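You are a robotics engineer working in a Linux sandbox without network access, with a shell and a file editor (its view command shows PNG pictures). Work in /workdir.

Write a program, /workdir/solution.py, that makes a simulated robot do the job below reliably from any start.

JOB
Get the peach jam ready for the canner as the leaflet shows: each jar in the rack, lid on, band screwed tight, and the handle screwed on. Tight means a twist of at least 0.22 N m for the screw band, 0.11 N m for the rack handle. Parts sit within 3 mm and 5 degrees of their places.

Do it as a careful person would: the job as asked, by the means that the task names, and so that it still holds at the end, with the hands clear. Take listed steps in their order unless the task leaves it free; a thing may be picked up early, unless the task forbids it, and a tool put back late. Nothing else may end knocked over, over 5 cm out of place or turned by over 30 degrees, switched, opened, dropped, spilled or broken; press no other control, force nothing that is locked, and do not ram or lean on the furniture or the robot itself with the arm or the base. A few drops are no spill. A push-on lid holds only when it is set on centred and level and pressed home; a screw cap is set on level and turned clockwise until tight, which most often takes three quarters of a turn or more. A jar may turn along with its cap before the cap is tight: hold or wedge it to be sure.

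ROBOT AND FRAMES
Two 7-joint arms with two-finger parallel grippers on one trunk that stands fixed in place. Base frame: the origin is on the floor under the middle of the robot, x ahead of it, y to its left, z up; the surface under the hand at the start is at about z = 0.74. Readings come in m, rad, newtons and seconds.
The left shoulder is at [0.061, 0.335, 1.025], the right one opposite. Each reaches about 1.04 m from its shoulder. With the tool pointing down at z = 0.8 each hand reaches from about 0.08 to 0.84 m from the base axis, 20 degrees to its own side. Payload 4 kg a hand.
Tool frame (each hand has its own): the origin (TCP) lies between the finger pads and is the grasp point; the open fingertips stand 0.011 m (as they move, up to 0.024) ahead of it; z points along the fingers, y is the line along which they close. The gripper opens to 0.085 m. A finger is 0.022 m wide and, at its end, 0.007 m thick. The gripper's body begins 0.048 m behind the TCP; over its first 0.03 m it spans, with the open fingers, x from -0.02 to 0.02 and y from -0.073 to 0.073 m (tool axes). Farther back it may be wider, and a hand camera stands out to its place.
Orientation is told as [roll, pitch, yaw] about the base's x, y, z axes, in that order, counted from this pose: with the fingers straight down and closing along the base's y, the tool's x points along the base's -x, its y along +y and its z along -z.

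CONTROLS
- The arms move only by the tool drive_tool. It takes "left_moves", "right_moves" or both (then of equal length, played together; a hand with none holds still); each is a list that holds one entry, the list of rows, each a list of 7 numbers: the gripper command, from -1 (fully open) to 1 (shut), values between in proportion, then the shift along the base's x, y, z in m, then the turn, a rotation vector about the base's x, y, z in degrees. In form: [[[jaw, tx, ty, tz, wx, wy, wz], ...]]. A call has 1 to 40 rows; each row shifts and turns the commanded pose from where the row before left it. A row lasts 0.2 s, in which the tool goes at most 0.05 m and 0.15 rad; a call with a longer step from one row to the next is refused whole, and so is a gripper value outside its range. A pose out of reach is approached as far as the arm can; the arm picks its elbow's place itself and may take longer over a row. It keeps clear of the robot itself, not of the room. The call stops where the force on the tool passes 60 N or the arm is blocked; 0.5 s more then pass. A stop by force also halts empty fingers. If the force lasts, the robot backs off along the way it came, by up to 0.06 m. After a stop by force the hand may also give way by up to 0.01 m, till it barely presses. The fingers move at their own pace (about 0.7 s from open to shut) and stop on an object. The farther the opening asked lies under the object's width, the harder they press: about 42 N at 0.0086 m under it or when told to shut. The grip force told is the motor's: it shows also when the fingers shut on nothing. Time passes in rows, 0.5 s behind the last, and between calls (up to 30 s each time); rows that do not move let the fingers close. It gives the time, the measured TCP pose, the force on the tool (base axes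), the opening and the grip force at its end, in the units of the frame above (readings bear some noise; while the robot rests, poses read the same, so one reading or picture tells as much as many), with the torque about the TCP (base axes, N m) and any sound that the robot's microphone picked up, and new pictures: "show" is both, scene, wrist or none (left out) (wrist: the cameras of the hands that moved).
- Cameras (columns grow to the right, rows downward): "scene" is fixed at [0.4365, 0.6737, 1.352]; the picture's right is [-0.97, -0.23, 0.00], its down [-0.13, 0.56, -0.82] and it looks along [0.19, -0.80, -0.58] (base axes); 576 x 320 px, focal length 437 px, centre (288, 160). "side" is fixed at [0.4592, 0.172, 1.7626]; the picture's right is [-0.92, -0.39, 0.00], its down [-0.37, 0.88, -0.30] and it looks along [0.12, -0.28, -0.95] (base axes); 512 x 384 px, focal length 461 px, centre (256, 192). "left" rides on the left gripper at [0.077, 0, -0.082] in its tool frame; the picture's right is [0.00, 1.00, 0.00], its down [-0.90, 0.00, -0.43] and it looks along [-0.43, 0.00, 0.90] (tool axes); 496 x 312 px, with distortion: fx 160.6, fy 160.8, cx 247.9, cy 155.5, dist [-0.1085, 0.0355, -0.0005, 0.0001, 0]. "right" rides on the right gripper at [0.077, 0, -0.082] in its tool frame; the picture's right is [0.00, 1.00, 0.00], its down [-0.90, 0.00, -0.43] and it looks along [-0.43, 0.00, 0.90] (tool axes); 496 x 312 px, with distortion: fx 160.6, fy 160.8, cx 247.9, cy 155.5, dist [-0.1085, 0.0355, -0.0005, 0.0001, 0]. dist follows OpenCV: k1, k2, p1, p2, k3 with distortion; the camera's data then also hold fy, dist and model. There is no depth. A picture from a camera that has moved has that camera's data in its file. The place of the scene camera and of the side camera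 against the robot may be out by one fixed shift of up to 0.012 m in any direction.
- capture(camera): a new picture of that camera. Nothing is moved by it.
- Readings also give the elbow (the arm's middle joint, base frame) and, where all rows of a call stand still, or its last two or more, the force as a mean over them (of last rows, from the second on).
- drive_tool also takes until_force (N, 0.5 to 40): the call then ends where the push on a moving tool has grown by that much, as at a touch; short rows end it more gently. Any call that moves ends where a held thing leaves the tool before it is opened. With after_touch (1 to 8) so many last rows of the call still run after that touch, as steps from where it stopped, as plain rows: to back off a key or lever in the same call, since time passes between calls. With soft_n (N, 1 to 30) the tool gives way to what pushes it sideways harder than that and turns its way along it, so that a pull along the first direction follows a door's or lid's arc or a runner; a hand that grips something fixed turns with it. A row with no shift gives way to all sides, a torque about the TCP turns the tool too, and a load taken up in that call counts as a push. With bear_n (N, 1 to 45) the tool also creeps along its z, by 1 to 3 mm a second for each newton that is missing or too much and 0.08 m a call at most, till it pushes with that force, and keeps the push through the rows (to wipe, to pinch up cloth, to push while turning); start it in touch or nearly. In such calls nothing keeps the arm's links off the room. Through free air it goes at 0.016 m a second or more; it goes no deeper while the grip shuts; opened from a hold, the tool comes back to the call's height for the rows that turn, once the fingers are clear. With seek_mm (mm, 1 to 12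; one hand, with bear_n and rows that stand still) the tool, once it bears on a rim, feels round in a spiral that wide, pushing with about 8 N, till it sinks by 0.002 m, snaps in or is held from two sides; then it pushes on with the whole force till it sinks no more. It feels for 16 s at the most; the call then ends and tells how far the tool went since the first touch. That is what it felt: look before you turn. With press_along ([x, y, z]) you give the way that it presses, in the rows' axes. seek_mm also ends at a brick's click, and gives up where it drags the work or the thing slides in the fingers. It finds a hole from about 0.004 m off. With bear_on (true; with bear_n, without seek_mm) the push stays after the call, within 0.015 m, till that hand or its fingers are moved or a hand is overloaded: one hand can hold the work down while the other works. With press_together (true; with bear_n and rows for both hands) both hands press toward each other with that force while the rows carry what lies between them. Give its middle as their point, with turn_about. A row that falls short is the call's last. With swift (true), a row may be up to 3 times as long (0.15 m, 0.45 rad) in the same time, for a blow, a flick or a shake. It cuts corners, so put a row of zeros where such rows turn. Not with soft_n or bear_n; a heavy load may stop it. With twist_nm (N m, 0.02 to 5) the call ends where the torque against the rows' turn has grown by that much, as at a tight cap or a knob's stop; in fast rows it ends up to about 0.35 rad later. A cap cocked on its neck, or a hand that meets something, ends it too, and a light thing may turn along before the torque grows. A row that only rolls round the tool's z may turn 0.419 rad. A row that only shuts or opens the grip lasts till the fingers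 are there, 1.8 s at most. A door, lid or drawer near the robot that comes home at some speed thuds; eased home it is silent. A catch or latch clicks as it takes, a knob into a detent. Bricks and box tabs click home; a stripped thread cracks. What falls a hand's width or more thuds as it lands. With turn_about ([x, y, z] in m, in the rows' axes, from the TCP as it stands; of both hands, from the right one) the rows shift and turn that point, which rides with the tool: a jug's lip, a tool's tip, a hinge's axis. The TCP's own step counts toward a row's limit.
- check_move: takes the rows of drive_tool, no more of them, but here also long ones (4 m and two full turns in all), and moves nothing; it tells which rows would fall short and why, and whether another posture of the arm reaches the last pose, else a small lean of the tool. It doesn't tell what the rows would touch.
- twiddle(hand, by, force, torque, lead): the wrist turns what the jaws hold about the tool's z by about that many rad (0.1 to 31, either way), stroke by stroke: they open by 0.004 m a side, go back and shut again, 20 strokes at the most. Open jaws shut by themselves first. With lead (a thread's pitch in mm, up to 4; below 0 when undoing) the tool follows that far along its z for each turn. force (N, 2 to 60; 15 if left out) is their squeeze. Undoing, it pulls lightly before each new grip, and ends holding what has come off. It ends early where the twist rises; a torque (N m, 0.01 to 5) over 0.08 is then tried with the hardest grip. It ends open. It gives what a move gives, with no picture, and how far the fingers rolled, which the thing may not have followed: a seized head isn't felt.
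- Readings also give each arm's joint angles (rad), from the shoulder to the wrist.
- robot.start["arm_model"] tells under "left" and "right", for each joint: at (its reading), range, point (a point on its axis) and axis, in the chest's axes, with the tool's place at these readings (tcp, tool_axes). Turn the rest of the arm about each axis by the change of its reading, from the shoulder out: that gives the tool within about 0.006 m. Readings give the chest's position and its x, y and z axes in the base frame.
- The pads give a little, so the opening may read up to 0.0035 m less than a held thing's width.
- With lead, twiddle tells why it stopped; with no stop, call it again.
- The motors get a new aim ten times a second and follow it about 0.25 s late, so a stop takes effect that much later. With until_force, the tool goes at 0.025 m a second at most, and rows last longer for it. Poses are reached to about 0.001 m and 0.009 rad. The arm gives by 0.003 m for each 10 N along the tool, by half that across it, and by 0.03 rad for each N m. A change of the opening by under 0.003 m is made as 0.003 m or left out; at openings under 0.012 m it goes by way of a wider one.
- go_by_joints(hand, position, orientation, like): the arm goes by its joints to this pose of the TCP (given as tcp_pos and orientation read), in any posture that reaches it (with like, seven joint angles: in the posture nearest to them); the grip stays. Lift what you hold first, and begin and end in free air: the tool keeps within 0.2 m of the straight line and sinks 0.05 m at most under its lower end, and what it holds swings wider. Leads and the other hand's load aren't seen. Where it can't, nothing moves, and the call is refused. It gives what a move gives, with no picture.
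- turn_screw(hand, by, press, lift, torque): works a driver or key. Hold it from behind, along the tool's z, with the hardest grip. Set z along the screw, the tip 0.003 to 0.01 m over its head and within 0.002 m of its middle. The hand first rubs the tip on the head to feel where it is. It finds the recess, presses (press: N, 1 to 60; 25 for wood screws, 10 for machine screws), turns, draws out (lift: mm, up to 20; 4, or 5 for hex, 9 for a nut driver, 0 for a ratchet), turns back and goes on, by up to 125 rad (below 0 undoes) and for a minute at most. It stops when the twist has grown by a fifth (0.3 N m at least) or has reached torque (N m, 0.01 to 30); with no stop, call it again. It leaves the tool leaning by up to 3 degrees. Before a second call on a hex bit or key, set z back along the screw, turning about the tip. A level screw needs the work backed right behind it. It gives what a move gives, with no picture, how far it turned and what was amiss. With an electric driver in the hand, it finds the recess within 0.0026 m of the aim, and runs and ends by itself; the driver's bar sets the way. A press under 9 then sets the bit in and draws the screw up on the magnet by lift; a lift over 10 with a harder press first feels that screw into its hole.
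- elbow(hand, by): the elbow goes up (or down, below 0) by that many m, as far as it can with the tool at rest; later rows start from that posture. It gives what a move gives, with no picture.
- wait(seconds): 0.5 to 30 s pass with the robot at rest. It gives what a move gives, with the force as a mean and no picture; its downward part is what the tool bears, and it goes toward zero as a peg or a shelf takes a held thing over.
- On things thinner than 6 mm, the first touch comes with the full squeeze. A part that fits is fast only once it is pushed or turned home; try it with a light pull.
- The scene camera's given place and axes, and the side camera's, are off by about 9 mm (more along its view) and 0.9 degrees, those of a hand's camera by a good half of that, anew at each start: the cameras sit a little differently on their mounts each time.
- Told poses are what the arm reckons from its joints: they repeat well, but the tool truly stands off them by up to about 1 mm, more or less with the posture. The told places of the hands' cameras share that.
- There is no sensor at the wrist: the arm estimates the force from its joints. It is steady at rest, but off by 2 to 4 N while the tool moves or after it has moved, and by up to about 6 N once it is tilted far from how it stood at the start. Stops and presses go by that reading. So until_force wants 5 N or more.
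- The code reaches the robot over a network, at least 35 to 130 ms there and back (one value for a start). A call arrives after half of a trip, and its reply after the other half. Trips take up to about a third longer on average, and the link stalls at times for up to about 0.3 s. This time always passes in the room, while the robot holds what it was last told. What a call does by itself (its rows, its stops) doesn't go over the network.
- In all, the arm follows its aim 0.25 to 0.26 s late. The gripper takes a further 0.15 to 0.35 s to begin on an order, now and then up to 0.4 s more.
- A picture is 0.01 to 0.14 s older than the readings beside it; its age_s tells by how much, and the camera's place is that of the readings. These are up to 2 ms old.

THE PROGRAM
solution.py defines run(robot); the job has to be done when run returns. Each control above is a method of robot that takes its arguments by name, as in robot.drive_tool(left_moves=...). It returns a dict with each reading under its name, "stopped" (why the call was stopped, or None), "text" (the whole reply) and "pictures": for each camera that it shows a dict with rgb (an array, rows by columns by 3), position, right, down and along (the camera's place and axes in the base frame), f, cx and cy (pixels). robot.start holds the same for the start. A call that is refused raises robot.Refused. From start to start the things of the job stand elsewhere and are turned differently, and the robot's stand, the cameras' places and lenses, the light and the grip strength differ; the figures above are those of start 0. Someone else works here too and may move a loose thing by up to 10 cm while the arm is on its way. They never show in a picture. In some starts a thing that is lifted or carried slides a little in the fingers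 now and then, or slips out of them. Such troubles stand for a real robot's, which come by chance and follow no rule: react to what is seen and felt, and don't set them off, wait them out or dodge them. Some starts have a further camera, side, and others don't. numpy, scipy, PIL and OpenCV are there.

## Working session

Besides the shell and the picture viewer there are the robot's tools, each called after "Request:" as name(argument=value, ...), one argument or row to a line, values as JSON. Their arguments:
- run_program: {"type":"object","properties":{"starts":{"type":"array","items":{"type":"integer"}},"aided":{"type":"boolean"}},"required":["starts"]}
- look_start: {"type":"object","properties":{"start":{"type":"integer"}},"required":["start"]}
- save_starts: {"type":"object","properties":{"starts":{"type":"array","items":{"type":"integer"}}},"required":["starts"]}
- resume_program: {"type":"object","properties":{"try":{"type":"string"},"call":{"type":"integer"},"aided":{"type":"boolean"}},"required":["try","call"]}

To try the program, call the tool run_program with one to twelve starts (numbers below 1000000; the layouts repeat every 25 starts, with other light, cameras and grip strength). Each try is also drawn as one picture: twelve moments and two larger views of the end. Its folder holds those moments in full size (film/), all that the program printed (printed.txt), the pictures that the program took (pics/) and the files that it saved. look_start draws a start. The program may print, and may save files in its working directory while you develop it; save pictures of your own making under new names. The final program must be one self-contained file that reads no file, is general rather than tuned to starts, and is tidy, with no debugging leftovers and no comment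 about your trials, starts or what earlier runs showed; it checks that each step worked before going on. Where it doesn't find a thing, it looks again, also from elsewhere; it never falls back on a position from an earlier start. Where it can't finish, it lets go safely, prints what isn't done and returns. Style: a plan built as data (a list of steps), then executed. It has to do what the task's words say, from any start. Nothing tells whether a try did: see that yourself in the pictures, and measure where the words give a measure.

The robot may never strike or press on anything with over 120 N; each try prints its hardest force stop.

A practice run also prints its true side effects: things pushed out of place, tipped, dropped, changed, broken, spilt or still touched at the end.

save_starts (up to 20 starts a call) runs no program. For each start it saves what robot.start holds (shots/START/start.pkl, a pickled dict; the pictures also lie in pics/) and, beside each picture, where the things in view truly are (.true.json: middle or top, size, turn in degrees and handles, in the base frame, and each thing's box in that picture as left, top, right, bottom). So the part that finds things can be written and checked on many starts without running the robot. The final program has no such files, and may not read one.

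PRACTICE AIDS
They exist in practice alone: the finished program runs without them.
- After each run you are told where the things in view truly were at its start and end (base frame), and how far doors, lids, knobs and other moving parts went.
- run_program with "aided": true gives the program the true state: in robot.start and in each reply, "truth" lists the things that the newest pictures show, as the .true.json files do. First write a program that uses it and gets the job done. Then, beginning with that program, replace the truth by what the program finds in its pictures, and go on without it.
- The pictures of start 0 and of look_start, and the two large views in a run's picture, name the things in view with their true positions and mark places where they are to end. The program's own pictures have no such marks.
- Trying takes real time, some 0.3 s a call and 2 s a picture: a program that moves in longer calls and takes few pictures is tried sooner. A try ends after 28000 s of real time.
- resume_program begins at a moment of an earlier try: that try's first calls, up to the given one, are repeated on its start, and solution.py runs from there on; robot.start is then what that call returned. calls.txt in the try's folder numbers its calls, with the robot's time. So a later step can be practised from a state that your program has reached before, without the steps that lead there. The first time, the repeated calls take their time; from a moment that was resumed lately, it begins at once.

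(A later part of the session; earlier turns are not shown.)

```bash
cd /workdir; cat src/40_bench.py src/50_steps.py
```

```text
# ---------------------------------------------------------------------------
# Moving about and looking
# ---------------------------------------------------------------------------

TRAVEL_ROOM = 0.012
LOOK_HEIGHT = 0.065
STRAIGHT_DOWN = -25.5
HOME_JOINTS = [-0.35, 0.4, 0.0, 1.65, 0.0, 1.1, 0.5]
RACK_SPOTS = ((0.62, 0.08), (0.7, 0.16), (0.52, 0.04))
SURVEY_SPOTS = ((0.52, 0.28), (0.72, 0.24), (0.62, 0.42), (0.48, 0.1), (0.8, 0.36), (0.66, 0.08), (0.48, 0.46))
CALIBRATION_VIEWS = ((180.0, -25.0, 0.17, 0.0), (125.0, -12.0, 0.2, 0.06), (150.0, -40.0, 0.22, -0.07),
                     (235.0, -15.0, 0.15, -0.03), (200.0, -35.0, 0.24, 0.1))


def looking_at(target, yaw, tilt, distance, aside=0.0):
    """The pose from which the hand's camera sees a target, so far to the right of its picture's middle."""
    return Pose.putting(CAMERA_PLACE + CAMERA_AXES @ [aside, -0.02, distance], target, yaw, tilt)


class Bench:
    """The two arms at the table, and what they know of it."""

    def __init__(self, robot):
        self.link = Link(robot)
        self.left, self.right = Arm(self.link, "left"), Arm(self.link, "right")
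        self.scene = Scene()
        self.surveyed = False
        self.slot_in_work = None
        self.variation = 0.0    # how far the hand is turned from its usual way, so that a new attempt differs

    def other(self, arm):
        return self.right if arm is self.left else self.left

    def arms_for(self, place):
        """Both arms, the nearer one first."""
        return sorted((self.left, self.right), key=lambda arm: apart(arm.shoulder, place))

    def arms_at_hand(self):
        """Both arms, first the one that is out over the table."""
        return sorted((self.left, self.right), key=lambda arm: -apart(arm.pose.point, arm.home.point))

    def route(self, arm, goal):
        """The corners of a way to the goal: up, across and down, as low as the things allow."""
        other = self.other(arm)
        solids = self.scene.solids() + self.scene.floors() + hand_solids(other.pose, other.width)
        start, points = arm.pose, arm.points()
        for height in np.arange(max(start.point[2], goal.point[2]), 1.2, 0.015):
            level = [start.raised_to(height), *between(start.raised_to(height), goal.raised_to(height))]
            level = [arm.within_reach(pose) for pose in level]
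            if all(room_around(pose.to_base(points), solids, TRAVEL_ROOM) >= TRAVEL_ROOM for pose in level):
                return [*level, goal]
        raise Trouble(f"the {arm.side} hand has no free way")

    def travel(self, arm, goal):
        arm.go(*self.route(arm, goal))
        if not arm.is_at(goal, 0.004, 2.5):
            arm.go_exactly(goal)

    def rest(self, arm):
        """Take the hand off to its own side."""
        if np.linalg.norm(arm.pose.point - arm.home.point) > 0.02:
            self.travel(arm, arm.home)

    def unfold(self, arm):
        """Take the hand off to its own side, with the elbow up and the wrist unwound."""
        arm.go(arm.within_reach(arm.pose.raised_to(arm.home.point[2])))
        self.link.call("go_by_joints", hand=arm.side, position=arm.home.point.tolist(),
                       orientation=[0.0, 0.0, float(np.radians(arm.home.yaw))], like=HOME_JOINTS)

    def use(self, arm):
        self.rest(self.other(arm))
        return arm

    def look(self, arm):
        picture = self.link.call("capture", camera=arm.side)["pictures"][arm.side]
        return View(picture, arm.pose, arm.width, arm.mount, arm.cast)

    def look_from(self, arm, pose):
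        """A picture from this pose, or from the nearest one over it that is free and in reach."""
        solids = self.scene.solids() + self.scene.floors()
        pose = arm.within_reach(pose)
        while room_around(pose.to_base(arm.points()), solids, TRAVEL_ROOM) < TRAVEL_ROOM:
            pose = arm.within_reach(pose.raised(0.01))
        self.travel(arm, pose)
        return self.look(arm)

    def overview(self, arm, spot):
        """A picture from high over a spot on the arm's own side."""
        arm.opening = MAX_OPENING
        place = np.array([spot[0], spot[1] * arm.sign, TABLE])
        tilt = float(np.interp(spot[0], [0.5, 0.72], [-8.0, STRAIGHT_DOWN]))
        return self.look_from(self.use(arm), looking_at(place, 180.0 * arm.sign + self.variation / 4.0, tilt, 0.32))

    def best_pose(self, arm, poses, opening, solids, near_yaw, least=0.003):
        """Of the poses that the arm reaches, the one with most room and least turning; or None."""
        best, best_score = None, -np.inf
        for pose in poses:
            if arm.reaches(pose, pose.raised(LOOK_HEIGHT)) and clearance(pose, opening, self.scene.floors()) > 0.0005:
                room = min(clearance(pose.raised(up), opening, solids, 0.008) for up in (0.0, 0.02, 0.045))
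                score = room * 1000.0 - abs(pose.yaw - near_yaw) / 50.0
                if room >= least and score > best_score:
                    best, best_score = pose, score
        return best

    def see_rack(self, view):
        rack = track_rack(view, self.scene.rack)
        if rack is None:
            raise Trouble("the rack is not where it was")
        self.scene.move_rack(rack)

    def find_rack(self):
        known = self.scene.rack
        for spot, arm in product(RACK_SPOTS, (self.left, self.right)):
            view = self.overview(arm, spot)
            rack = track_rack(view, known) if known else find_rack(view, view.middle(RACK_FLOOR), 0.25)
            if rack:
                return self.scene.move_rack(rack)
        raise Trouble("the rack is not to be seen")

    def calibrate(self, arm):
        """Learn how the hand's camera sits on its mount, from pictures of the rack's holes."""
        self.use(arm).opening = MAX_OPENING
        views = [self.look_from(arm, looking_at(self.scene.rack.centre, yaw * arm.sign, tilt, distance, aside))
                 for yaw, tilt, distance, aside in CALIBRATION_VIEWS]
        arm.mount, rack = fit_mount(views, self.scene.rack)
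        arm.cast += colour_cast(views, rack)
        self.scene.move_rack(rack)

    def find_board(self, views):
        """Find the board with the help of one more view, from straight above its likeliest place. Tells all views."""
        def likeliest(sightings):
            return max((entry for entry in sightings if self.scene.is_open_table(entry[0].centre, margin=0.08)),
                       key=lambda entry: entry[1], default=(None, 0.0))

        board, plainness = likeliest(map(see_board, views))
        if board:
            arm = self.arms_for(board.centre)[0]
            views = [*views, self.overview(arm, (board.centre[0] - 0.02, board.centre[1] * arm.sign))]
            board, plainness = likeliest([(board, plainness), see_board(views[-1])])
        if plainness > 0.74:
            self.scene.board = board
        return views

    def survey(self):
        """Look the table over from above, and from more places for as long as parts are missing."""
        scene, arms, self.surveyed = self.scene, self.arms_at_hand(), True
        views = [self.overview(arm, spot) for arm in arms for spot in SURVEY_SPOTS[:2]]
        scene.leaflet = scene.leaflet or find_leaflet(views, scene.rack)
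        views = self.find_board(views)
        sightings = [sighting for view in views for sighting in see_loose(view, scene, view.middle(TABLE), 0.32)]
        for spot in SURVEY_SPOTS[2:]:
            take_stock(sightings, scene, least=0.7)
            if not any(scene.missing(kind) for kind in (JAR, LID, BAND, HANDLE)):
                return
            for arm in self.arms_at_hand():
                view = self.overview(arm, spot)
                sightings += see_loose(view, scene, view.middle(TABLE), 0.32)
        take_stock(sightings, scene, least=0.58)

    def note_neighbours(self, view, part):
        """Bring the places of the parts round this one up to date, and take note of any that are new here."""
        scene = self.scene
        for seen, plainness in see_loose(view, scene, part.foot, 0.11):
            known = scene.loose_near(seen)
            if plainness > 0.72 and not known:
                scene.strays.append(seen)
            elif plainness > 0.72 and known != [part] and len(known) == 1 and known[0].kind is seen.kind:
                known[0].foot, known[0].axis = seen.foot, seen.axis


# ---------------------------------------------------------------------------
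# Bringing jars, lids and bands to their places
# ---------------------------------------------------------------------------

LAYERS = (JAR, LID, BAND)
TILTS = (0.0, -9.0, -17.0, -24.0, -30.0, -36.0)
EASY_REACH = 0.63
RACK_PULL = 0.036
LIFT = 0.035
WELL_SET = 0.0035
SIDE_SLIP = {JAR: 0.0007, LID: 0.0015, BAND: 0.003}    # how far a held part is likely to slide sideways
AIMS = ((0.0, 0.0), (0.0, 0.0), (0.0, 0.001), (0.0, -0.001), (-0.001, 0.0), (0.001, 0.0))


def corner_drop(tilt):
    """How far a fingertip's lower corner hangs under its middle."""
    return FINGER_HALF_WIDTH * np.sin(np.radians(abs(tilt)))


def grasp_of(part, yaw, tilt, floor=TABLE):
    """The pose in which the fingers take an upright part by its sides."""
    tips = max(part.foot[2] + part.kind.grip_height, floor + 0.0015 + corner_drop(tilt))
    return Pose.putting([0.0, 0.0, tips_ahead(part.kind.width)], at_height(part.foot, tips), yaw, tilt)


class Stacking(Bench):

    def pick_pose(self, arm, part, tilt, least):
        """The best pose with this tilt in which the fingers stand round an upright part; or None."""
        scene = self.scene
        poses = [grasp_of(part, yaw, tilt, scene.floor_at(part.foot)) for yaw in arm.yaws]
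        under = [stack[-1] for stack in scene.stacks if stack and apart(stack[-1].foot, part.foot) < 0.015]
        near_yaw = 180.0 * arm.sign + self.variation if self.variation else arm.pose.yaw
        return self.best_pose(arm, poses, part.kind.opening, scene.solids(but=[part, *under]), near_yaw, least)

    def seat_of(self, kind, slot):
        stack = self.scene.stacks[slot]
        return at_height(stack[-1].foot if stack else self.scene.rack.ring(slot), kind.seat)

    def place_pose(self, arm, held, slot, near_yaw, least):
        """The best pose that sets a held part in its place; or None."""
        poses = [held.upright_at(self.seat_of(held.kind, slot), yaw) for yaw in arm.yaws]
        solids = self.scene.solids(but=self.scene.stacks[slot])
        return self.best_pose(arm, poses, held.kind.opening, solids, near_yaw, least)

    def plan_fetch(self, parts, slot):
        """An arm, one of the parts and a grasp of it, with which the part can also be set in its place."""
        for least, part in product((0.004, 0.0015), parts):
            for arm, tilt in product(self.arms_for(part.foot), TILTS):
                pose = self.pick_pose(arm, part, tilt, least)
                if pose and self.place_pose(arm, part.in_tool(pose), slot, pose.yaw, least):
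                    return arm, part, pose
        raise Trouble(f"no hand can bring a {parts[0].kind.name} to its place")

    @staticmethod
    def reach_round(arm, part, start, pose):
        """Bring the open fingers round a part, from start to pose."""
        arm.go_exactly(start)
        if arm.feel(pose, pace=0.004) > 0.003:
            raise Trouble(f"the fingers met something on their way round the {part.kind.name}")

    @staticmethod
    def close_on(arm, kind, width=None, firmly=False):
        width = width or kind.width
        arm.grip(0.0 if firmly else width - kind.squeeze)
        if not arm.holds(width):
            raise Trouble(f"the fingers did not close on the {kind.name}")

    def take(self, arm, part, width):
        """Shut the fingers on a loose part, which centres it between them, and lift it."""
        self.close_on(arm, part.kind, width)
        arm.taken_at, arm.load, arm.load_width = arm.pose, part.in_tool(arm.pose), width
        if width == part.kind.width:
            arm.load.foot[1] = arm.load.axis[1] = 0.0
        self.scene.loose.remove(part)
        arm.go(arm.pose.raised(LIFT))

    def draw_rack(self):
        """Draw a far rack a little nearer by its stud, so that both hands get round it."""
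        scene = self.scene
        pull = np.array([-min(scene.rack.centre[0] - EASY_REACH, RACK_PULL), 0.0, 0.0])
        loose = np.vstack([part.points() for part in scene.loose] + [UP])
        while pull[0] < 0.0 and Rack(scene.rack.centre + pull, 0.0).disc().gap(loose) < 0.004:
            pull[0] += 0.005
        if pull[0] > -0.008:
            return
        stud = Part(STUD, at_height(scene.rack.centre, STUD.seat))
        grasps = ((arm, self.pick_pose(arm, stud, tilt, 0.002)) for arm in self.arms_for(stud.foot) for tilt in TILTS)
        arm, pose = next(((arm, pose) for arm, pose in grasps if pose), (None, None))
        if arm is None:
            raise Trouble("no hand gets at the rack's stud")
        self.use(arm).opening = MAX_OPENING
        self.see_rack(self.look_from(arm, pose.raised(LOOK_HEIGHT)))
        pose = pose.shifted(at_height(scene.rack.centre - stud.foot, 0.0))
        arm.opening = STUD.opening
        self.reach_round(arm, stud, pose.raised(0.02), pose)
        self.close_on(arm, STUD)
        arm.follow(between(arm.pose, pose.shifted(pull), shift=0.008))
        arm.grip(STUD.opening)
        scene.move_rack(Rack(scene.rack.centre + pull, scene.rack.yaw))
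        arm.go(arm.pose.raised(LOOK_HEIGHT))
        arm.grip(MAX_OPENING)
        self.see_rack(self.look(arm))

    def pick(self, kind, slot):
        """Take up a part of this kind. Tells which arm has it."""
        parts = sorted(self.scene.parts(kind), key=lambda part: (self.scene.is_open_table(part.foot), part.foot[0]))
        if not parts:
            raise Trouble(f"no {kind.name} is to be seen")
        arm, part, pose = self.plan_fetch(parts, slot)
        for _ in range(3):
            self.use(arm).opening = kind.opening
            view, looker, expected = self.look_from(arm, pose.raised(LOOK_HEIGHT)), arm, part.foot
            seen = measure(view, part, within=0.012)
            if seen is None:
                raise Trouble(f"the {kind.name} is not where it was")
            part.foot = seen.foot
            self.note_neighbours(view, part)
            arm, part, pose = self.plan_fetch([part], slot)
            if arm is looker and apart(expected, part.foot) < 0.005:
                break
        self.use(arm).opening = kind.opening
        over = pose.raised(part.top[2] + 0.012 - part.foot[2] - max(kind.grip_height, 0.0))
        if abs(pose.yaw - arm.pose.yaw) > 15.0 or apart(pose.point, arm.pose.point) > 0.01:
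            self.travel(arm, over)
        self.reach_round(arm, part, over, pose)
        seen = measure_freely(self.look(arm), part, leeway=0.005)
        if seen is None or apart(seen.foot, part.foot) > 0.006:
            raise Trouble(f"the {kind.name} is not between the fingers")
        part.foot = at_height(seen.foot, part.foot[2])
        self.take(arm, part, kind.width)
        return arm

    def see_seat(self, arm, slot, pose):
        """Look past the held part at what it is to stand on."""
        stack = self.scene.stacks[slot]
        for aside, turn in ((0.065, 0.0), (0.08, 25.0), (0.08, -25.0)):
            lookout = pose.shifted(aside * heading(pose.yaw)).raised(JAR_TOP + 0.025 - arm.load.kind.seat)
            view = self.look_from(arm, lookout.turned(turn, self.seat_of(JAR, slot)))
            view.hide([arm.load.in_base(view.pose)])
            rack = track_rack(view, self.scene.rack)
            if rack:
                self.scene.move_rack(rack)
            under = measure(view, stack[-1], within=0.006) if stack else None
            if under:
                for part in stack:
                    part.foot = at_height(under.foot, part.foot[2])
            if under or rack and not stack:
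                return
        raise Trouble(f"the {stack[-1].kind.name if stack else 'rack'} is not where it was")

    def line_up(self, arm, seat, yaw, gap):
        """Hold the load level over its seat, and look whether it has slid in the fingers. Tells the pose that seats it."""
        pose = arm.load.upright_at(seat, yaw)
        for _ in range(3):
            arm.go_exactly(pose.raised(gap))
            seen = measure_freely(self.look(arm), arm.load.in_base(arm.pose), SIDE_SLIP[arm.load.kind])
            arm.load = seen.in_tool(arm.pose) if seen else arm.load
            before, pose = pose, arm.load.upright_at(seat, yaw)
            if np.linalg.norm(pose.point - before.point) < 0.0015 and np.abs(pose.angles - before.angles).max() < 3.0:
                break
        arm.go_exactly(pose.raised(gap - 0.003))
        return pose

    def lower(self, arm, seat, pose):
        """Bring the load down onto its seat. Tells whether it sits there."""
        kind = arm.load.kind
        short = arm.feel(pose, beyond=0.005, force=5.0, pace=0.003)
        if kind is BAND:
            arm.press()
            short = arm.pose.point[2] - pose.point[2]
        arm.check_load()
        if kind is JAR:
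            return short < (RING_TOP - RACK_FLOOR) / 2
        seen = measure_freely(self.look(arm), Part(kind, seat), leeway=0.003)
        if -0.002 < short < 0.0015:
            return seen is None or seen.lean < 6.0
        return seen is not None and seen.lean < 6.0 and np.linalg.norm(seen.foot - seat) < 0.0018

    def set_down(self, arm, slot):
        kind, stack = arm.load.kind, self.scene.stacks[slot]
        pose = self.place_pose(arm, arm.load, slot, arm.pose.yaw, least=0.0005)
        if pose is None:
            raise Trouble(f"there is no room to set the {kind.name} down")
        self.see_seat(arm, slot, pose)
        seat, gap = self.seat_of(kind, slot), (stack[-1].top[2] if stack else RING_TOP) + 0.01 - kind.seat
        self.travel(arm, arm.load.upright_at(seat, pose.yaw).raised(gap + 0.004))
        aims = (seat + spin(pose.yaw) @ [*aim, 0.0] for aim in AIMS)
        if not any(self.lower(arm, seat, self.line_up(arm, aim, pose.yaw, gap)) for aim in aims) and kind is JAR:
            raise Trouble("the jar does not go down into its ring")
        arm.release()
        views = [self.look(arm)]
        arm.go(arm.pose.raised(LOOK_HEIGHT))
        views.append(self.look(arm))
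        sightings = [(view, seen) for view in views if (seen := measure(view, Part(kind, seat), within=WELL_SET))]
        if not sightings or any(is_askew(view, seen) for view, seen in sightings):
            raise Trouble(f"the {kind.name} does not sit in its place")
        stack.append(sightings[0][1])

    def review(self, slot):
        """Look what stands in a place of the rack after a mishap there: a part may have come off or dropped in."""
        scene, stack = self.scene, self.scene.stacks[slot]
        arm = self.use(self.arms_for(scene.rack.ring(slot))[0])
        arm.opening = MAX_OPENING
        views = [self.look_from(arm, looking_at(self.seat_of(LID, slot), yaw * arm.sign, STRAIGHT_DOWN, 0.17))
                 for yaw in (190.0, 130.0)]
        likely = stack + [Part(kind, self.seat_of(kind, slot)) for kind in LAYERS[len(stack):len(stack) + 1]]
        sightings = [(view, measure(view, part, within=0.02)) for view, part in product(views, likely)]
        sightings = [(view, seen) for view, seen in sightings if seen]
        scene.loose = [part for part in scene.loose if apart(part.foot, scene.rack.ring(slot)) > 0.025]
        if not sightings:
            del stack[1:]
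            return
        uppermost = max(sightings, key=lambda sighting: fit_upright(*sighting)[1])[1]
        askew = any(is_askew(view, seen) for view, seen in sightings if seen.kind is uppermost.kind)
        in_place = not askew and apart(uppermost.foot, self.seat_of(uppermost.kind, slot)) < WELL_SET
        del stack[LAYERS.index(uppermost.kind):]
        (stack if in_place else scene.loose).append(uppermost)

    def fill(self, slot, kind):
        """Build the stack in this place of the rack up to a part of this kind."""
        stack, self.slot_in_work = self.scene.stacks[slot], slot
        while len(stack) <= LAYERS.index(kind):
            self.set_down(self.pick(LAYERS[len(stack)], slot), slot)
```

```bash
cd /workdir; cat src/52_bands.py src/54_handle.py src/60_run.py
```

```text
# ---------------------------------------------------------------------------
# Screwing the bands on
# ---------------------------------------------------------------------------

BAND_TRAVEL = 0.007
RUN_DOWN_TURN = 660.0
BAND_TWISTS = (0.4, 0.4, 0.36, 0.33, 0.3, 0.3)    # N m to be felt, stroke by stroke
LOOSE_TWIST = 0.12
HOLD_HEIGHT = RACK_FLOOR + 0.0415
ARM_GIVE = 1.72    # degrees for each N m


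def band_grasp(band, yaw, tilt):
    return grasp_of(band, yaw, tilt).raised(corner_drop(tilt))


def lowered(band, depth):
    """The band after it has gone so far down its thread."""
    return Part(BAND, at_height(band.foot, BAND.seat - depth))


class Banding(Stacking):

    def plan_strokes(self, slot):
        """The arm, tilt and first and last yaw of a long stroke that turns this band."""
        stack = self.scene.stacks[slot]
        band, solids = lowered(stack[-1], BAND_TRAVEL), self.scene.solids(but=stack)
        options = []
        for arm, tilt in product(self.arms_at_hand(), TILTS[:4]):
            run = []
            for yaw in sorted(arm.yaws, reverse=True):
                pose = band_grasp(band, yaw, tilt)
                free = arm.reaches(pose.raised(0.03)) and clearance(pose, BAND.opening, solids) > 0.004
                run = [*run, yaw][-23:] if free else []
                if len(run) > 3:
                    merit = len(run) + tilt / 6.0 - abs(abs(np.mean(run)) - 170.0) / 100.0
                    options.append((merit, arm, tilt, run[0], run[-1]))
        if not options:
            raise Trouble("no hand can turn the band")
        return max(options, key=lambda option: option[0])[1:]

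    def see_band(self, arm, band, pose):
        """Measure where a band sits on its jar, and whether it has gone down its thread."""
        view = self.look_from(arm, pose.raised(0.03))
        fits = [fit_upright(view, measure(view, guess, within=0.008) or guess)
                for guess in (lowered(band, 0.0), lowered(band, BAND_TRAVEL))]
        seen, fit = max(fits, key=lambda entry: entry[1] - 20.0 * apart(entry[0].foot, band.foot))
        if not is_there(view, seen, fit):
            raise Trouble("the band is not to be seen on its jar")
        band.foot = seen.foot

    def run_down(self, slot, afresh=False):
        """Turn the band down its thread, pressing on it so that the jar stays still.

        Afresh, it is first lifted to the start of the thread, in case it has slipped past it.
        """
        self.fill(slot, BAND)
        band = self.scene.stacks[slot][-1]
        arm, tilt, first, last = self.plan_strokes(slot)
        self.use(arm).opening = BAND.opening
        self.see_band(arm, band, band_grasp(band, (first + last) / 2, tilt))
        start = band_grasp(band, first, tilt)
        self.travel(arm, start.raised(0.025))
        self.reach_round(arm, band, start.raised(0.02), start)
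        if afresh:
            self.close_on(arm, BAND)
            arm.go(start.raised(BAND_TRAVEL + 0.003))
            arm.feel(start, beyond=0.003, force=5.0)
            band.foot = lowered(band, 0.0).foot
        strokes = int(np.ceil(RUN_DOWN_TURN / (first - last)))
        turns = np.linspace(0.0, -RUN_DOWN_TURN / strokes, int(RUN_DOWN_TURN / strokes / ROW_TURN) + 2).tolist()
        for stroke in range(1, strokes + 1):
            self.close_on(arm, BAND)
            stopped = arm.drive(arm.rows([start] * 4 + [start.turned(turn, band.foot) for turn in turns]), **PRESS_DOWN)
            arm.grip(BAND.opening)
            if stopped:
                raise Trouble(f"turning the band was stopped: {stopped}")
            depth = min(1.2 * stroke / strokes, 1.0) * BAND_TRAVEL
            band.foot = lowered(band, max(depth, BAND.seat - band.foot[2])).foot
            start = band_grasp(band, first, tilt)
            if stroke < strokes:
                arm.go(*[start.turned(turn, band.foot) for turn in reversed(turns)])
                arm.go_exactly(start)
        arm.go(arm.pose.raised(0.03))
        self.see_band(arm, band, band_grasp(band, first + turns[-1], tilt))
        if band.foot[2] > BAND.seat - BAND_TRAVEL / 2:
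            raise Trouble("the band has not gone down its thread")
        self.slot_in_work = None

    def plan_tightening(self, slot):
        """An arm and its pose to hold the jar from the side, and the other arm's pose to turn the band."""
        stack = self.scene.stacks[slot]
        band = stack[-1]
        solids = self.scene.solids(but=stack) + self.scene.floors()
        holds = []
        for holder, side, tilt in product((self.left, self.right), range(42, 139, 6), (44.0, 48.0, 52.0, 56.0)):
            place = at_height(band.foot, HOLD_HEIGHT) + 0.001 * heading(side * holder.sign)
            corner = [-FINGER_HALF_WIDTH, 0.0, tips_ahead(JAR.width)]
            hold = Pose.putting(corner, place, (side + 180.0) * holder.sign, tilt)
            if holder.reaches(hold, hold.backed(0.05)):
                holds.append((clearance(hold, 0.066, solids, 0.008), holder, hold))
        most, best = 0.001, None
        for hold_room, holder, hold in sorted(holds, key=lambda entry: -entry[0]):
            if hold_room <= most:
                break
            turner, around = self.other(holder), solids + hand_solids(hold, JAR.width)
            for aside, tilt in product((0.0, -10.0, 10.0, -20.0, 20.0), (30.0, 36.0, 24.0, 42.0)):
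                yaw = turner.winding_for(hold.yaw + 180.0 + aside)
                ends = [band_grasp(band, yaw + end, tilt) for end in (8.0, -8.0)]
                if turner.reaches(*ends, ends[0].backed(0.05)):
                    room = min(clearance(end, 0.066, around, hold_room) for end in ends)
                    if room > most:
                        most, best = room, (holder, hold, ends[0])
        if best is None:
            raise Trouble("the two hands have no room round the jar")
        return best

    def tighten(self, slot):
        """One hand holds the jar and feels the twist, while the other one turns the band."""
        jar, _, band = self.scene.stacks[slot]
        holder, hold, grasp = self.plan_tightening(slot)
        turner = self.other(holder)
        holder.opening = turner.opening = 0.066
        self.travel(self.use(holder), hold.backed(0.05))
        self.reach_round(holder, jar, hold.backed(0.035), hold)
        self.close_on(holder, JAR, firmly=True)
        self.travel(turner, grasp.backed(0.05))
        self.reach_round(turner, band, grasp.backed(0.022), grasp)
        for needed in BAND_TWISTS:
            felt = self.twist(turner, holder, band.foot, needed)
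            turner.grip(0.066)
            if not LOOSE_TWIST < felt < needed:
                break
            turner.go_exactly(grasp)
        turner.go(turner.pose.backed(0.05))
        holder.grip(0.066)
        holder.go(holder.pose.backed(0.05))
        self.rest(turner)
        self.rest(holder)
        if felt <= LOOSE_TWIST:
            self.run_down(slot, afresh=True)
        if felt < needed:
            raise Trouble("the band is not tight yet")

    def twist(self, turner, holder, centre, needed):
        """One short stroke, step by step up to the needed twist. Tells the most that the holding arm felt twice running."""
        def strain():
            return (holder.twist_about(centre) + holder.pose.yaw / ARM_GIVE) / 2

        turner.drive(turner.rows([turner.pose] * 4))
        slack, felt, pose = strain(), [0.0], turner.pose
        self.close_on(turner, BAND, firmly=True)
        while len(felt) <= 8 and min(felt[-2:]) < needed:
            before, pose = pose, pose.turned(-2.0, centre)
            turner.drive(turner.rows([before, pose, pose, pose]))
            felt.append(slack - strain())
        return max(map(min, felt, felt[1:]))


# ---------------------------------------------------------------------------
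# Screwing the handle on
# ---------------------------------------------------------------------------

SLANT = 40.0
LYING_RISE = 3.3
KNOB_THICKNESS = 0.018
HANDLE_TWIST = 0.2    # N m
LEAST_ROLL = 14.0     # rad
KNOB_GRIP = HANDLE.seat + HANDLE.height + 0.006


@dataclass
class Grasp:
    arm: Arm
    pose: Pose
    width: float

    @classmethod
    def of_shaft(cls, arm, handle, way, slant=SLANT, flip=1.0, height=HANDLE.grip_height):
        """Coming across the shaft this way, with the fingers slanted toward the socket."""
        cos, sin = np.cos(np.radians(slant)), np.sin(np.radians(slant))
        x, z = -flip * (handle.axis * cos + way * sin), way * cos - handle.axis * sin
        point = handle.along(height) - z * (tips_ahead(HANDLE.width) - 0.005)
        return cls(arm, arm.pose_with(point, x, z), HANDLE.width)

    @classmethod
    def of_knob(cls, arm, handle, way, flip):
        """Taking the nearer half of the knob by its faces."""
        point = handle.along(KNOB_MIDDLE) - way * (tips_ahead(KNOB_THICKNESS) + 0.0045)
        return cls(arm, arm.pose_with(point, np.cross(flip * handle.axis, way), way), KNOB_THICKNESS)


def down_across(axis):
    return unit(np.cross(axis, np.cross(axis, UP)))


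def ways_across(handle):
    """The directions in which the fingers may come across the handle, the better ones first."""
    if handle.lean < 20.0:
        return [heading(angle) for angle in sorted(range(-120, 121, 15), key=abs)]
    return [Rotation.from_rotvec(handle.axis * roll, degrees=True).apply(down_across(handle.axis))
            for roll in sorted(range(-40, 41, 10), key=abs)]


def laying_pose(arm, held, laid):
    """The pose in which the handle, held as it is, lies as laid, with the hand over it."""
    def frame(axis, way):
        return np.column_stack([axis, way, np.cross(axis, way)])

    axes = frame(laid.axis, down_across(laid.axis)) @ frame(held.axis, -down_across(held.axis)).T
    return arm.pose_with(laid.foot - axes @ held.foot, axes[:, 0], axes[:, 2])


class Job(Banding):

    def is_free(self, grasp, but=(), room=0.003):
        """Whether the arm gets its open fingers to this grasp of the handle, and away again."""
        pose, opening, solids = grasp.pose, grasp.width + FINGER_ROOM, self.scene.solids(but)
        poses = (pose, pose.backed(0.025), pose.backed(0.055), pose.raised(LIFT))
        return (grasp.arm.reaches(*poses) and clearance(pose, opening, self.scene.floors()) > room / 2
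                and all(clearance(pose, opening, solids) > room for pose in poses))

    def mounting_pose(self, arm, held):
        """The best pose that stands the held handle on the rack's stud; or None."""
        poses = [held.upright_at(at_height(self.scene.rack.centre, HANDLE.seat), yaw) for yaw in arm.yaws]
        poses = [pose for pose in poses if arm.reaches(pose.backed(0.06), pose.raised(0.09))]
        return self.best_pose(arm, poses, HANDLE.opening, self.scene.solids(), arm.sign * 30.0)

    def grasp_to_mount(self, handle, but=()):
        """A grasp with which the handle can be stood on the stud; or None."""
        for arm, way in product(self.arms_for(handle.foot), ways_across(handle)):
            grasp = Grasp.of_shaft(arm, handle, way)
            if self.is_free(grasp, [handle, *but]) and self.mounting_pose(arm, handle.in_tool(grasp.pose)):
                return grasp
        return None

    def grasp_to_move(self, handle):
        """A grasp with which the handle can be laid down elsewhere, by the knob only if need be; or None."""
        handy, others = self.places_to_lay([handle])
        comings = list(product(ways_across(handle), self.arms_for(handle.foot), (1.0, -1.0)))
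        holds = list(product((0.0, 20.0, -20.0, SLANT, -SLANT), (0.062, 0.048, 0.034)))
        by_shaft = [Grasp.of_shaft(arm, handle, way, slant, flip, height)
                    for (way, arm, flip), (slant, height) in product(comings, holds)]
        by_knob = [Grasp.of_knob(arm, handle, way, flip) for way, arm, flip in comings if handle.lean > 20.0]
        wishes = ((0.005, handy[:3]), (0.005, handy), (0.005, others), (0.002, handy + others))
        for grasps, (room, places) in product((by_shaft, by_knob), wishes):
            for grasp in grasps:
                if self.is_free(grasp, [handle], room) and self.first_to_lay(
                        grasp.arm, handle.in_tool(grasp.pose), grasp.width, places, [handle]):
                    return grasp
        return None

    def places_to_lay(self, but=()):
        """Where the handle would lie free on the board: the places where it is then easy to take, and the others."""
        scene, handy, others = self.scene, [], []
        spots = [scene.board.cell(*cell) for cell in ((-0.5, -1.0), (0.0, -0.8), (0.9, 0.2))] if scene.board else []
        for direction, spot in product((180.0, 200.0, 160.0, 225.0, 135.0, 260.0, 100.0, 0.0, 315.0, 45.0), spots):
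            axis = unit(heading(direction) + UP * np.tan(np.radians(LYING_RISE)))
            laid = Part(HANDLE, at_height(spot - axis * HANDLE.grip_height, BOARD_FLOOR + 0.01), axis)
            if room_around(laid.points(), scene.solids(but), 0.006) >= 0.006:
                grasp = self.grasp_to_mount(laid, but)
                (handy if grasp and grasp.arm is self.arms_for(spot)[0] else others).append(laid)
        return handy, others

    def first_to_lay(self, arm, held, width, places, but=()):
        """The first of the places in which this arm can lay the held handle; or None."""
        return next((laid for laid in places if self.is_free(Grasp(arm, laying_pose(arm, held, laid), width), but)), None)

    def see_handle(self):
        """The loose handle, measured from close by."""
        if not self.scene.parts(HANDLE):
            raise Trouble("the handle is not to be seen")
        handle = self.scene.parts(HANDLE)[0]
        arm = self.use(self.arms_for(handle.foot)[0])
        arm.opening = MAX_OPENING
        middle = handle.top if handle.lean < 20.0 else handle.along(HANDLE.grip_height)
        for yaw in (180.0, 135.0, 225.0):
            view = self.look_from(arm, looking_at(middle, yaw * arm.sign, STRAIGHT_DOWN, 0.18))
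            seen = locate_handle(view, handle, self.scene)
            if seen:
                handle.foot, handle.axis = seen.foot, seen.axis
                return handle
        raise Trouble("the handle is not where it was")

    def take_handle(self, handle, grasp):
        arm = self.use(grasp.arm)
        arm.opening = grasp.width + FINGER_ROOM
        self.travel(arm, grasp.pose.backed(0.055))
        self.reach_round(arm, handle, grasp.pose.backed(0.025), grasp.pose)
        self.take(arm, handle, grasp.width)

    def see_held_handle(self, arm):
        seen = measure_held_handle(self.look(arm), arm.load.in_base(arm.pose))
        if seen:
            arm.load = seen.in_tool(arm.pose)

    def lay_handle_down(self, arm):
        laid = self.first_to_lay(arm, arm.load, arm.load_width, chain(*self.places_to_lay()))
        if laid is None:
            raise Trouble("there is no room to lay the handle down")
        pose = laying_pose(arm, arm.load, laid)
        self.travel(arm, pose.raised(0.02))
        arm.feel(pose, beyond=0.002, force=5.0, pace=0.002)
        arm.release()
        self.scene.loose.append(laid)
        arm.go(arm.pose.backed(0.055))

    def ready_handle(self):
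        """See that the handle lies well away from the rack and the right way round. Tells it and how to take it."""
        for _ in range(4):
            handle = self.see_handle()
            in_the_way = min(apart(end, self.scene.rack.centre) for end in (handle.foot, handle.top)) < 0.19
            final = self.grasp_to_mount(handle)
            first = self.grasp_to_move(handle) if in_the_way or final is None else None
            if first is None and final is None:
                raise Trouble("no hand gets at the handle")
            if first is None:
                return handle, final
            self.take_handle(handle, first)
            self.lay_handle_down(first.arm)
        raise Trouble("the handle does not lie as it should")

    def mount_handle(self):
        """Stand the handle on the rack's stud."""
        scene = self.scene
        self.look_over_rack(self.arms_at_hand()[0])
        handle, grasp = self.ready_handle()
        arm = grasp.arm
        self.take_handle(handle, grasp)
        self.see_held_handle(arm)
        for seek in (5.0, 7.0, 9.0):
            pose = self.mounting_pose(arm, arm.load)
            if pose is None:
                raise Trouble("there is no room to stand the handle on the stud")
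            self.travel(arm, pose.raised(0.09))
            self.see_held_handle(arm)
            pose = arm.load.upright_at(at_height(scene.rack.centre, STUD_TOP), pose.yaw)
            arm.go(pose.raised(0.09))
            arm.go_exactly(pose.raised(0.01))
            if arm.feel(pose, beyond=0.004, force=5.0, pace=0.002) < 0.005:
                arm.press(seek_mm=seek)
            arm.check_load()
            if arm.pose.to_base(arm.load.foot)[2] < STUD_TOP - 0.005:
                arm.release()
                scene.mounted.append(Part(HANDLE, at_height(scene.rack.centre, HANDLE.seat)))
                return arm.go(arm.pose.backed(0.06))
            arm.go(arm.pose.raised(0.02))
        raise Trouble("the handle does not go onto the stud")

    def look_over_rack(self, arm):
        """Measure the rack from above. Tells the picture in which it was seen."""
        self.use(arm).opening = MAX_OPENING
        for yaw in (180.0, 135.0, 225.0):
            view = self.look_from(arm, looking_at(self.scene.rack.centre, yaw * arm.sign, STRAIGHT_DOWN, 0.27))
            rack = track_rack(view, self.scene.rack)
            if rack:
                self.scene.move_rack(rack)
                return view
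        raise Trouble("the rack is not where it was")

    def screw_handle(self):
        scene = self.scene
        if not scene.mounted:
            self.mount_handle()
        arm = self.arms_for(scene.rack.centre)[0]
        if measure(self.look_over_rack(arm), scene.mounted[0], within=0.012) is None:
            scene.mounted.clear()
            raise Trouble("the handle does not stand on the stud")
        arm.opening = 0.052
        pose = Pose(at_height(scene.rack.centre, KNOB_GRIP), arm.sign * MIDDLE_YAW)
        self.travel(arm, pose.raised(0.035))
        self.reach_round(arm, scene.mounted[0], pose.raised(0.025), pose)
        tight = self.turn_knob(arm)
        arm.go(arm.pose.raised(0.04))
        if not tight:
            raise Trouble("the handle does not get tight")

    def turn_knob(self, arm):
        """Tells whether the twist has risen at the end of the thread, or twice running."""
        rolled, stops = 0.0, 0
        for _ in range(6):
            reply = self.link.call("twiddle", hand=arm.side, by=2.0 if stops else 8.0, force=15.0,
                                   torque=HANDLE_TWIST, lead=1.0)
            rolled += float(reply["fingers rolled"])
            stops = stops + 1 if "torque asked" in (reply["stopped"] or "") else 0
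            if stops >= (1 if rolled > LEAST_ROLL else 2):
                return True
        return False

    def put_back(self, arm):
        """Set a held part down where it came from, or the handle where it is easy to take."""
        if arm.load.kind is HANDLE:
            return self.lay_handle_down(arm)
        self.travel(arm, arm.taken_at.raised(0.02))
        arm.feel(arm.taken_at, beyond=0.004, force=5.0, pace=0.002)
        self.scene.loose.append(arm.load.in_base(arm.pose))
        arm.load = None

    def let_go(self):
        """Set down what is held, open the fingers and draw the hands back, the upper one first."""
        for arm in sorted((self.left, self.right), key=lambda arm: -arm.pose.point[2]):
            if arm.load and arm.holds(arm.load_width):
                arm.go(arm.pose.raised(0.02))
                self.put_back(arm)
            arm.load = None
            arm.grip(min(max(arm.opening, arm.width + 0.01), MAX_OPENING))
            if arm.pose.point[2] < 0.9:
                arm.follow(between(arm.pose, arm.within_reach(arm.pose.backed(0.06)), shift=0.015))

    def recover(self):
        self.let_go()
        for arm in self.arms_at_hand():
            self.rest(arm)
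        if self.scene.rack:
            self.find_rack()
        if self.slot_in_work is not None:
            self.review(self.slot_in_work)
        if self.surveyed:
            self.survey()

    def finish(self):
        self.let_go()
        for arm in self.arms_at_hand():
            self.rest(arm)


# ---------------------------------------------------------------------------
# The plan
# ---------------------------------------------------------------------------

VARIATIONS = (0.0, 0.0, 60.0, -60.0, 110.0, -110.0)    # one for each attempt at a step
SLOTS = (0, 3, 1, 2)
SLOT_NAMES = ("far left", "near left", "near right", "far right")


@dataclass
class Step:
    text: str
    action: object
    arguments: tuple = ()


def make_plan(job):
    arms = (job.left, job.right)
    plan = [Step(f"take the {arm.side} hand aside", job.unfold, (arm,)) for arm in arms]
    plan += [Step("find the rack", job.find_rack)]
    plan += [Step(f"check the {arm.side} hand's camera", job.calibrate, (arm,)) for arm in arms]
    plan += [Step("find the parts", job.survey), Step("draw the rack within reach", job.draw_rack)]
    plan += [Step(f"set the {SLOT_NAMES[slot]} {kind.name} in its place", job.fill, (slot, kind))
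             for kind in (JAR, LID) for slot in SLOTS]
    for slot in SLOTS:
        plan += [Step(f"set the {SLOT_NAMES[slot]} band on its jar", job.fill, (slot, BAND)),
                 Step(f"screw the {SLOT_NAMES[slot]} band down", job.run_down, (slot,))]
    plan += [Step("lay the handle ready", job.ready_handle)]
    plan += [Step(f"tighten the {SLOT_NAMES[slot]} band", job.tighten, (slot,)) for slot in (3, 2, 1, 0)]
    return plan + [Step("screw the handle on", job.screw_handle)]


def carry_out(job, step):
    """Do a step; where it goes wrong, look the table over anew and try again. Tells whether it is done."""
    for attempt, variation in enumerate(VARIATIONS):
        job.variation = variation
        try:
            if attempt:
                job.recover()
            step.action(*step.arguments)
            return True
        except Trouble as trouble:
            print(f"Trouble in '{step.text}': {trouble}.")
    return False


def run(robot):
    job = Job(robot)
    plan = make_plan(job)
    while plan and carry_out(job, plan[0]):
        plan.pop(0)
    try:
        job.finish()
    except Trouble as trouble:
        print(f"The hands are not back at the sides: {trouble}.")
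    print("Not done: " + "; ".join(step.text for step in plan) + "." if plan else "The jars are ready for the canner.")
```

```bash
cd /workdir; grep -n -i "trouble" runs/027_start16/out.txt | cut -c1-300 | head; cat dev/devhooks.py | head -120; cat dev/brief.sh; cat runs/028_start16/printed.txt | tail -5 | cut -c1-300
```

```text
176:TROUBLE call 539 the right hand does not get to its pose [('screw_handle', 1960), ('mount_handle', 1925), ('take_handle', 1884), ('travel', 1296)]
189:TROUBLE call 566 the right hand does not get to its pose [('screw_handle', 1960), ('mount_handle', 1925), ('take_handle', 1884), ('travel', 1296)]
201:TROUBLE call 590 the right hand does not get to its pose [('screw_handle', 1960), ('mount_handle', 1925), ('take_handle', 1884), ('travel', 1296)]
213:TROUBLE call 614 the right hand does not get to its pose [('screw_handle', 1960), ('mount_handle', 1925), ('take_handle', 1884), ('travel', 1296)]
225:TROUBLE call 638 the right hand does not get to its pose [('screw_handle', 1960), ('mount_handle', 1925), ('take_handle', 1884), ('travel', 1296)]


# ---- development hooks ----
STEP = ['']; CALLS = [0]; JOB = [None]; RESUME = None; STOP_AT = None; MAX_TROUBLES = 8; TROUBLES = [0]
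def _dev_look(self, arm):
    rep = self.link.call('capture', camera=arm.side)
    pic = rep['pictures'][arm.side]
    view = View(pic, arm.pose, arm.width, arm.mount, arm.cast)
    view.truth = rep.get('truth') or []; view.i = _dev_look.n; _dev_look.n += 1
    f = sys._getframe(1); tags = []
    while f and len(tags) < 4: tags.append(f.f_code.co_name); f = f.f_back
    with open('views.pkl', 'ab') as out:
        pickle.dump(dict(side=arm.side, tag='<'.join(tags), step=STEP[0], pic={**pic, 'rgb': cv2.imencode('.png', pic['rgb'])[1]}, pose=(view.pose.point, *view.pose.angles.tolist()), width=arm.width,
                         mount=arm.mount, cast=arm.cast, load=pk(arm.load), truth=view.truth, t=self.link.readings['time_s'], call=CALLS[0], state=dump_state(self)), out)
    return view
_dev_look.n = 0
Bench.look = _dev_look
_call = Link.call
def _dev_call(self, control, **a):
    rep = _call(self, control, **a); CALLS[0] += 1
    for l in rep['text'].split('\n'):
        if any(w in l for w in ('sound', 'thud', 'crack', 'click', 'short', 'left the', 'leaves', 'blocked', 'rolled', 'first touch')) or (l.startswith('stopped') and 'changed by as much' not in l): log('   !', CALLS[0], l[:150])
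    if control == 'twiddle' and 'fingers rolled' not in rep:
        log('KEYS', list(rep)); rep['fingers rolled'] = 8.0
    return rep
Link.call = _dev_call
def _near(T, name, place):
    T = [t for t in T if NAMES[name] in t['name']]
    return min(T, key=lambda t: np.linalg.norm(np.array(t['centre']) - place)) if T else None
def _err(view, part):
    t = _near(view.truth, part.kind.name, part.along(part.kind.height / 2))
    return '' if t is None else 'err ' + mm(part.along(part.kind.height / 2) - t['centre']) + ' lean %.0f/%s' % (part.lean, t['tilt'])
def _wrap_measure(name):
    f = globals()[name]
    def g(view, part, *a, **k):
        before = unpk(pk(part)); seen = f(view, part, *a, **k)
        fit = '%.2f' % fit_upright(view, seen or part)[1] if name in ('measure', 'measure_freely') and part.lean < 20 else ''
        log('    ', name, sys._getframe(1).f_code.co_name, '#%d' % view.i, part.kind.name, fit, ('shift ' + mm(seen.foot - before.foot) + ' ' + _err(view, seen)) if seen else 'NONE, prior ' + _err(view, before))
        return seen
    globals()[name] = g
for _n in ('measure', 'measure_freely', 'measure_held_handle', 'locate_handle'): _wrap_measure(_n)
_track = track_rack
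def track_rack(view, rack):
    r = _track(view, rack); t = _near(view.truth, 'rack', rack.centre)
    if r is None or apart(r.centre, rack.centre) > 0.0015 or t and apart(r.centre, t['centre']) > 0.0015:
        log('     rack', '#%d' % view.i, 'NONE' if r is None else 'shift ' + mm((r.centre - rack.centre)[:2]) + ' %.1f' % (r.yaw - rack.yaw) + (' err ' + mm((r.centre - t['centre'])[:2]) if t else ''))
    return r
_feel = Arm.feel
def _dev_feel(self, goal, *a, **k):
    short = _feel(self, goal, *a, **k); who = sys._getframe(1).f_code.co_name
    if who != 'reach_round' or abs(short) > 0.0012: log('     feel', who, 'short', mm(short), self.side, self.pose.angles.round(), 'F', self.read('wrist_force'), 'w', self.width)
    return short
Arm.feel = _dev_feel
def dev_truth(arm, place):
    T = arm.link.call('capture', camera=arm.side).get('truth') or [] if AIDED[0] else []
    b, j, r = _near(T, 'band', place), _near(T, 'jar', place), _near(T, 'rack', place)
    return '' if not (b and j) else 'band %s tilt %s jar %s %s rel %s rack %s' % (b['centre'], b['tilt'], j['centre'], j['yaw'], (b['yaw'] - j['yaw']) % 360, r and r['yaw'])
_twist = Banding.twist
def _dev_twist(self, turner, holder, centre, needed):
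    trace = []; d = turner.drive
    def drive(*a, **k):
        r = d(*a, **k); trace.append((holder.twist_about(centre), holder.pose.yaw / ARM_GIVE)); return r
    turner.drive = drive
    try: tight = _twist(self, turner, holder, centre, needed)
    finally: del turner.drive
    T = trace[0] - np.array(trace[1:])
    log('     twist', round(tight, 2), T[:, 0].round(2), T[:, 1].round(2), 'fN', turner.read('finger_force'), dev_truth(turner, centre).split('] ')[-1])
    return tight
Banding.twist = _dev_twist
_exact = Arm.go_exactly
def _dev_exact(self, goal):
    errs = []; g = self.go
    def go(*a): g(*a); errs.append(mm(self.pose.point - goal.point) + '%.1f' % np.abs(self.pose.angles - goal.angles).max())
    self.go = go
    try: _exact(self, goal)
    finally:
        del self.go
        if len(errs) > 3: log('     exact', sys._getframe(1).f_code.co_name, self.side, *errs, 'j', self.read('joint angles').round(1))
Arm.go_exactly = _dev_exact
def _wrap_method(cls, name, text):
    f = getattr(cls, name)
    def g(self, *a, **k):
        r = f(self, *a, **k); t = text(self, r, *a)
        if t: log('    ', name, t)
        return r
    setattr(cls, name, g)
_wrap_method(Banding, 'plan_tightening', lambda s, r, slot: '%s %s %s' % (r[0].side, r[1].angles, r[2].angles))
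_wrap_method(Banding, 'plan_strokes', lambda s, r, slot: '%s %s' % (r[0].side, r[1:]))
_wrap_method(Banding, 'see_band', lambda s, r, arm, band, pose: 'z %.3f' % band.top[2])
_wrap_method(Bench, 'survey', lambda s, r: 'board %s leaflet %s missing %s ' % (s.scene.board and s.scene.board.centre, bool(s.scene.leaflet), [s.scene.missing(k) for k in (JAR, LID, BAND, HANDLE)]) + ' '.join(p.kind.name[0] + mm(p.foot[:2]) for p in s.scene.loose))
_wrap_method(Bench, 'note_neighbours', lambda s, r, v, p: ' '.join('STRAY ' + p.kind.name + mm(p.foot) for p in s.scene.strays))
_wrap_method(Stacking, 'take', lambda s, r, arm, p, w: '%s %s %s w %s' % (arm.side, mm(p.foot), arm.pose.angles.round(), arm.width))
_wrap_method(Stacking, 'lower', lambda s, r, arm, seat, pose: ('%s off %s F %s' % (r, mm((arm.pose.point - pose.point) @ spin(pose.yaw)), arm.read('wrist_force'))) if arm.load.kind is BAND or not r else '')
_wrap_method(Stacking, 'review', lambda s, r, slot: '%s %s' % ([p.kind.name for p in s.scene.stacks[slot]], [p.kind.name + mm(p.foot) for p in s.scene.loose if apart(p.foot, s.scene.rack.centre) < 0.1]))
_wrap_method(Job, 'turn_knob', lambda s, r, arm: '%s %s' % (r, [(t['name'][-6:], t['centre'], t['yaw']) for t in (s.link.call('capture', camera=arm.side).get('truth') or []) if 'rack' in t['name']]))
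AIDED = [False]
_make_plan = make_plan
def make_plan(job):
    plan = _make_plan(job); JOB[0] = job; AIDED[0] = bool(job.link.readings.get('truth'))
    for k, step in enumerate(plan): step.number = k
    if RESUME:
        CALLS[0], number, state = pickle.loads(base64.b64decode(RESUME)); restore_state(job, state); plan = plan[number:]
    def traced(step, action):
        def g(*a):
            try: return action(*a)
            except Trouble as trouble: dev_trouble(job, trouble); raise
        return g
    for step in plan: step.action = traced(step, step.action)
    job.recover = traced(None, job.recover)
    return [s for s in plan if STOP_AT is None or s.number < STOP_AT]
def dev_trouble(job, trouble):
    log('TROUBLE call', CALLS[0], trouble, [(f.name, f.lineno) for f in traceback.extract_tb(trouble.__traceback__) if not f.name.startswith(('g', '_dev'))])
    for arm in (job.left, job.right):
        if apart(arm.pose.point, arm.home.point) > 0.02: show(arm, '    ')
    TROUBLES[0] += 1
    if TROUBLES[0] >= MAX_TROUBLES: raise SystemExit
_carry_out = carry_out
def carry_out(job, step):
    STEP[0] = '%d %s' % (step.number, step.text)
    log('==', STEP[0], 'call', CALLS[0], 't', job.link.readings['time_s'], 'cpu', round(time.process_time()))
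#!/bin/bash
# brief.sh RUN FROM_STEP TO_STEP
awk -v a=$2 -v b=$3 '/^== /{n=$2} n>=a && n<=b' /workdir/runs/$1/out.txt | cut -c1-${4:-200}
```

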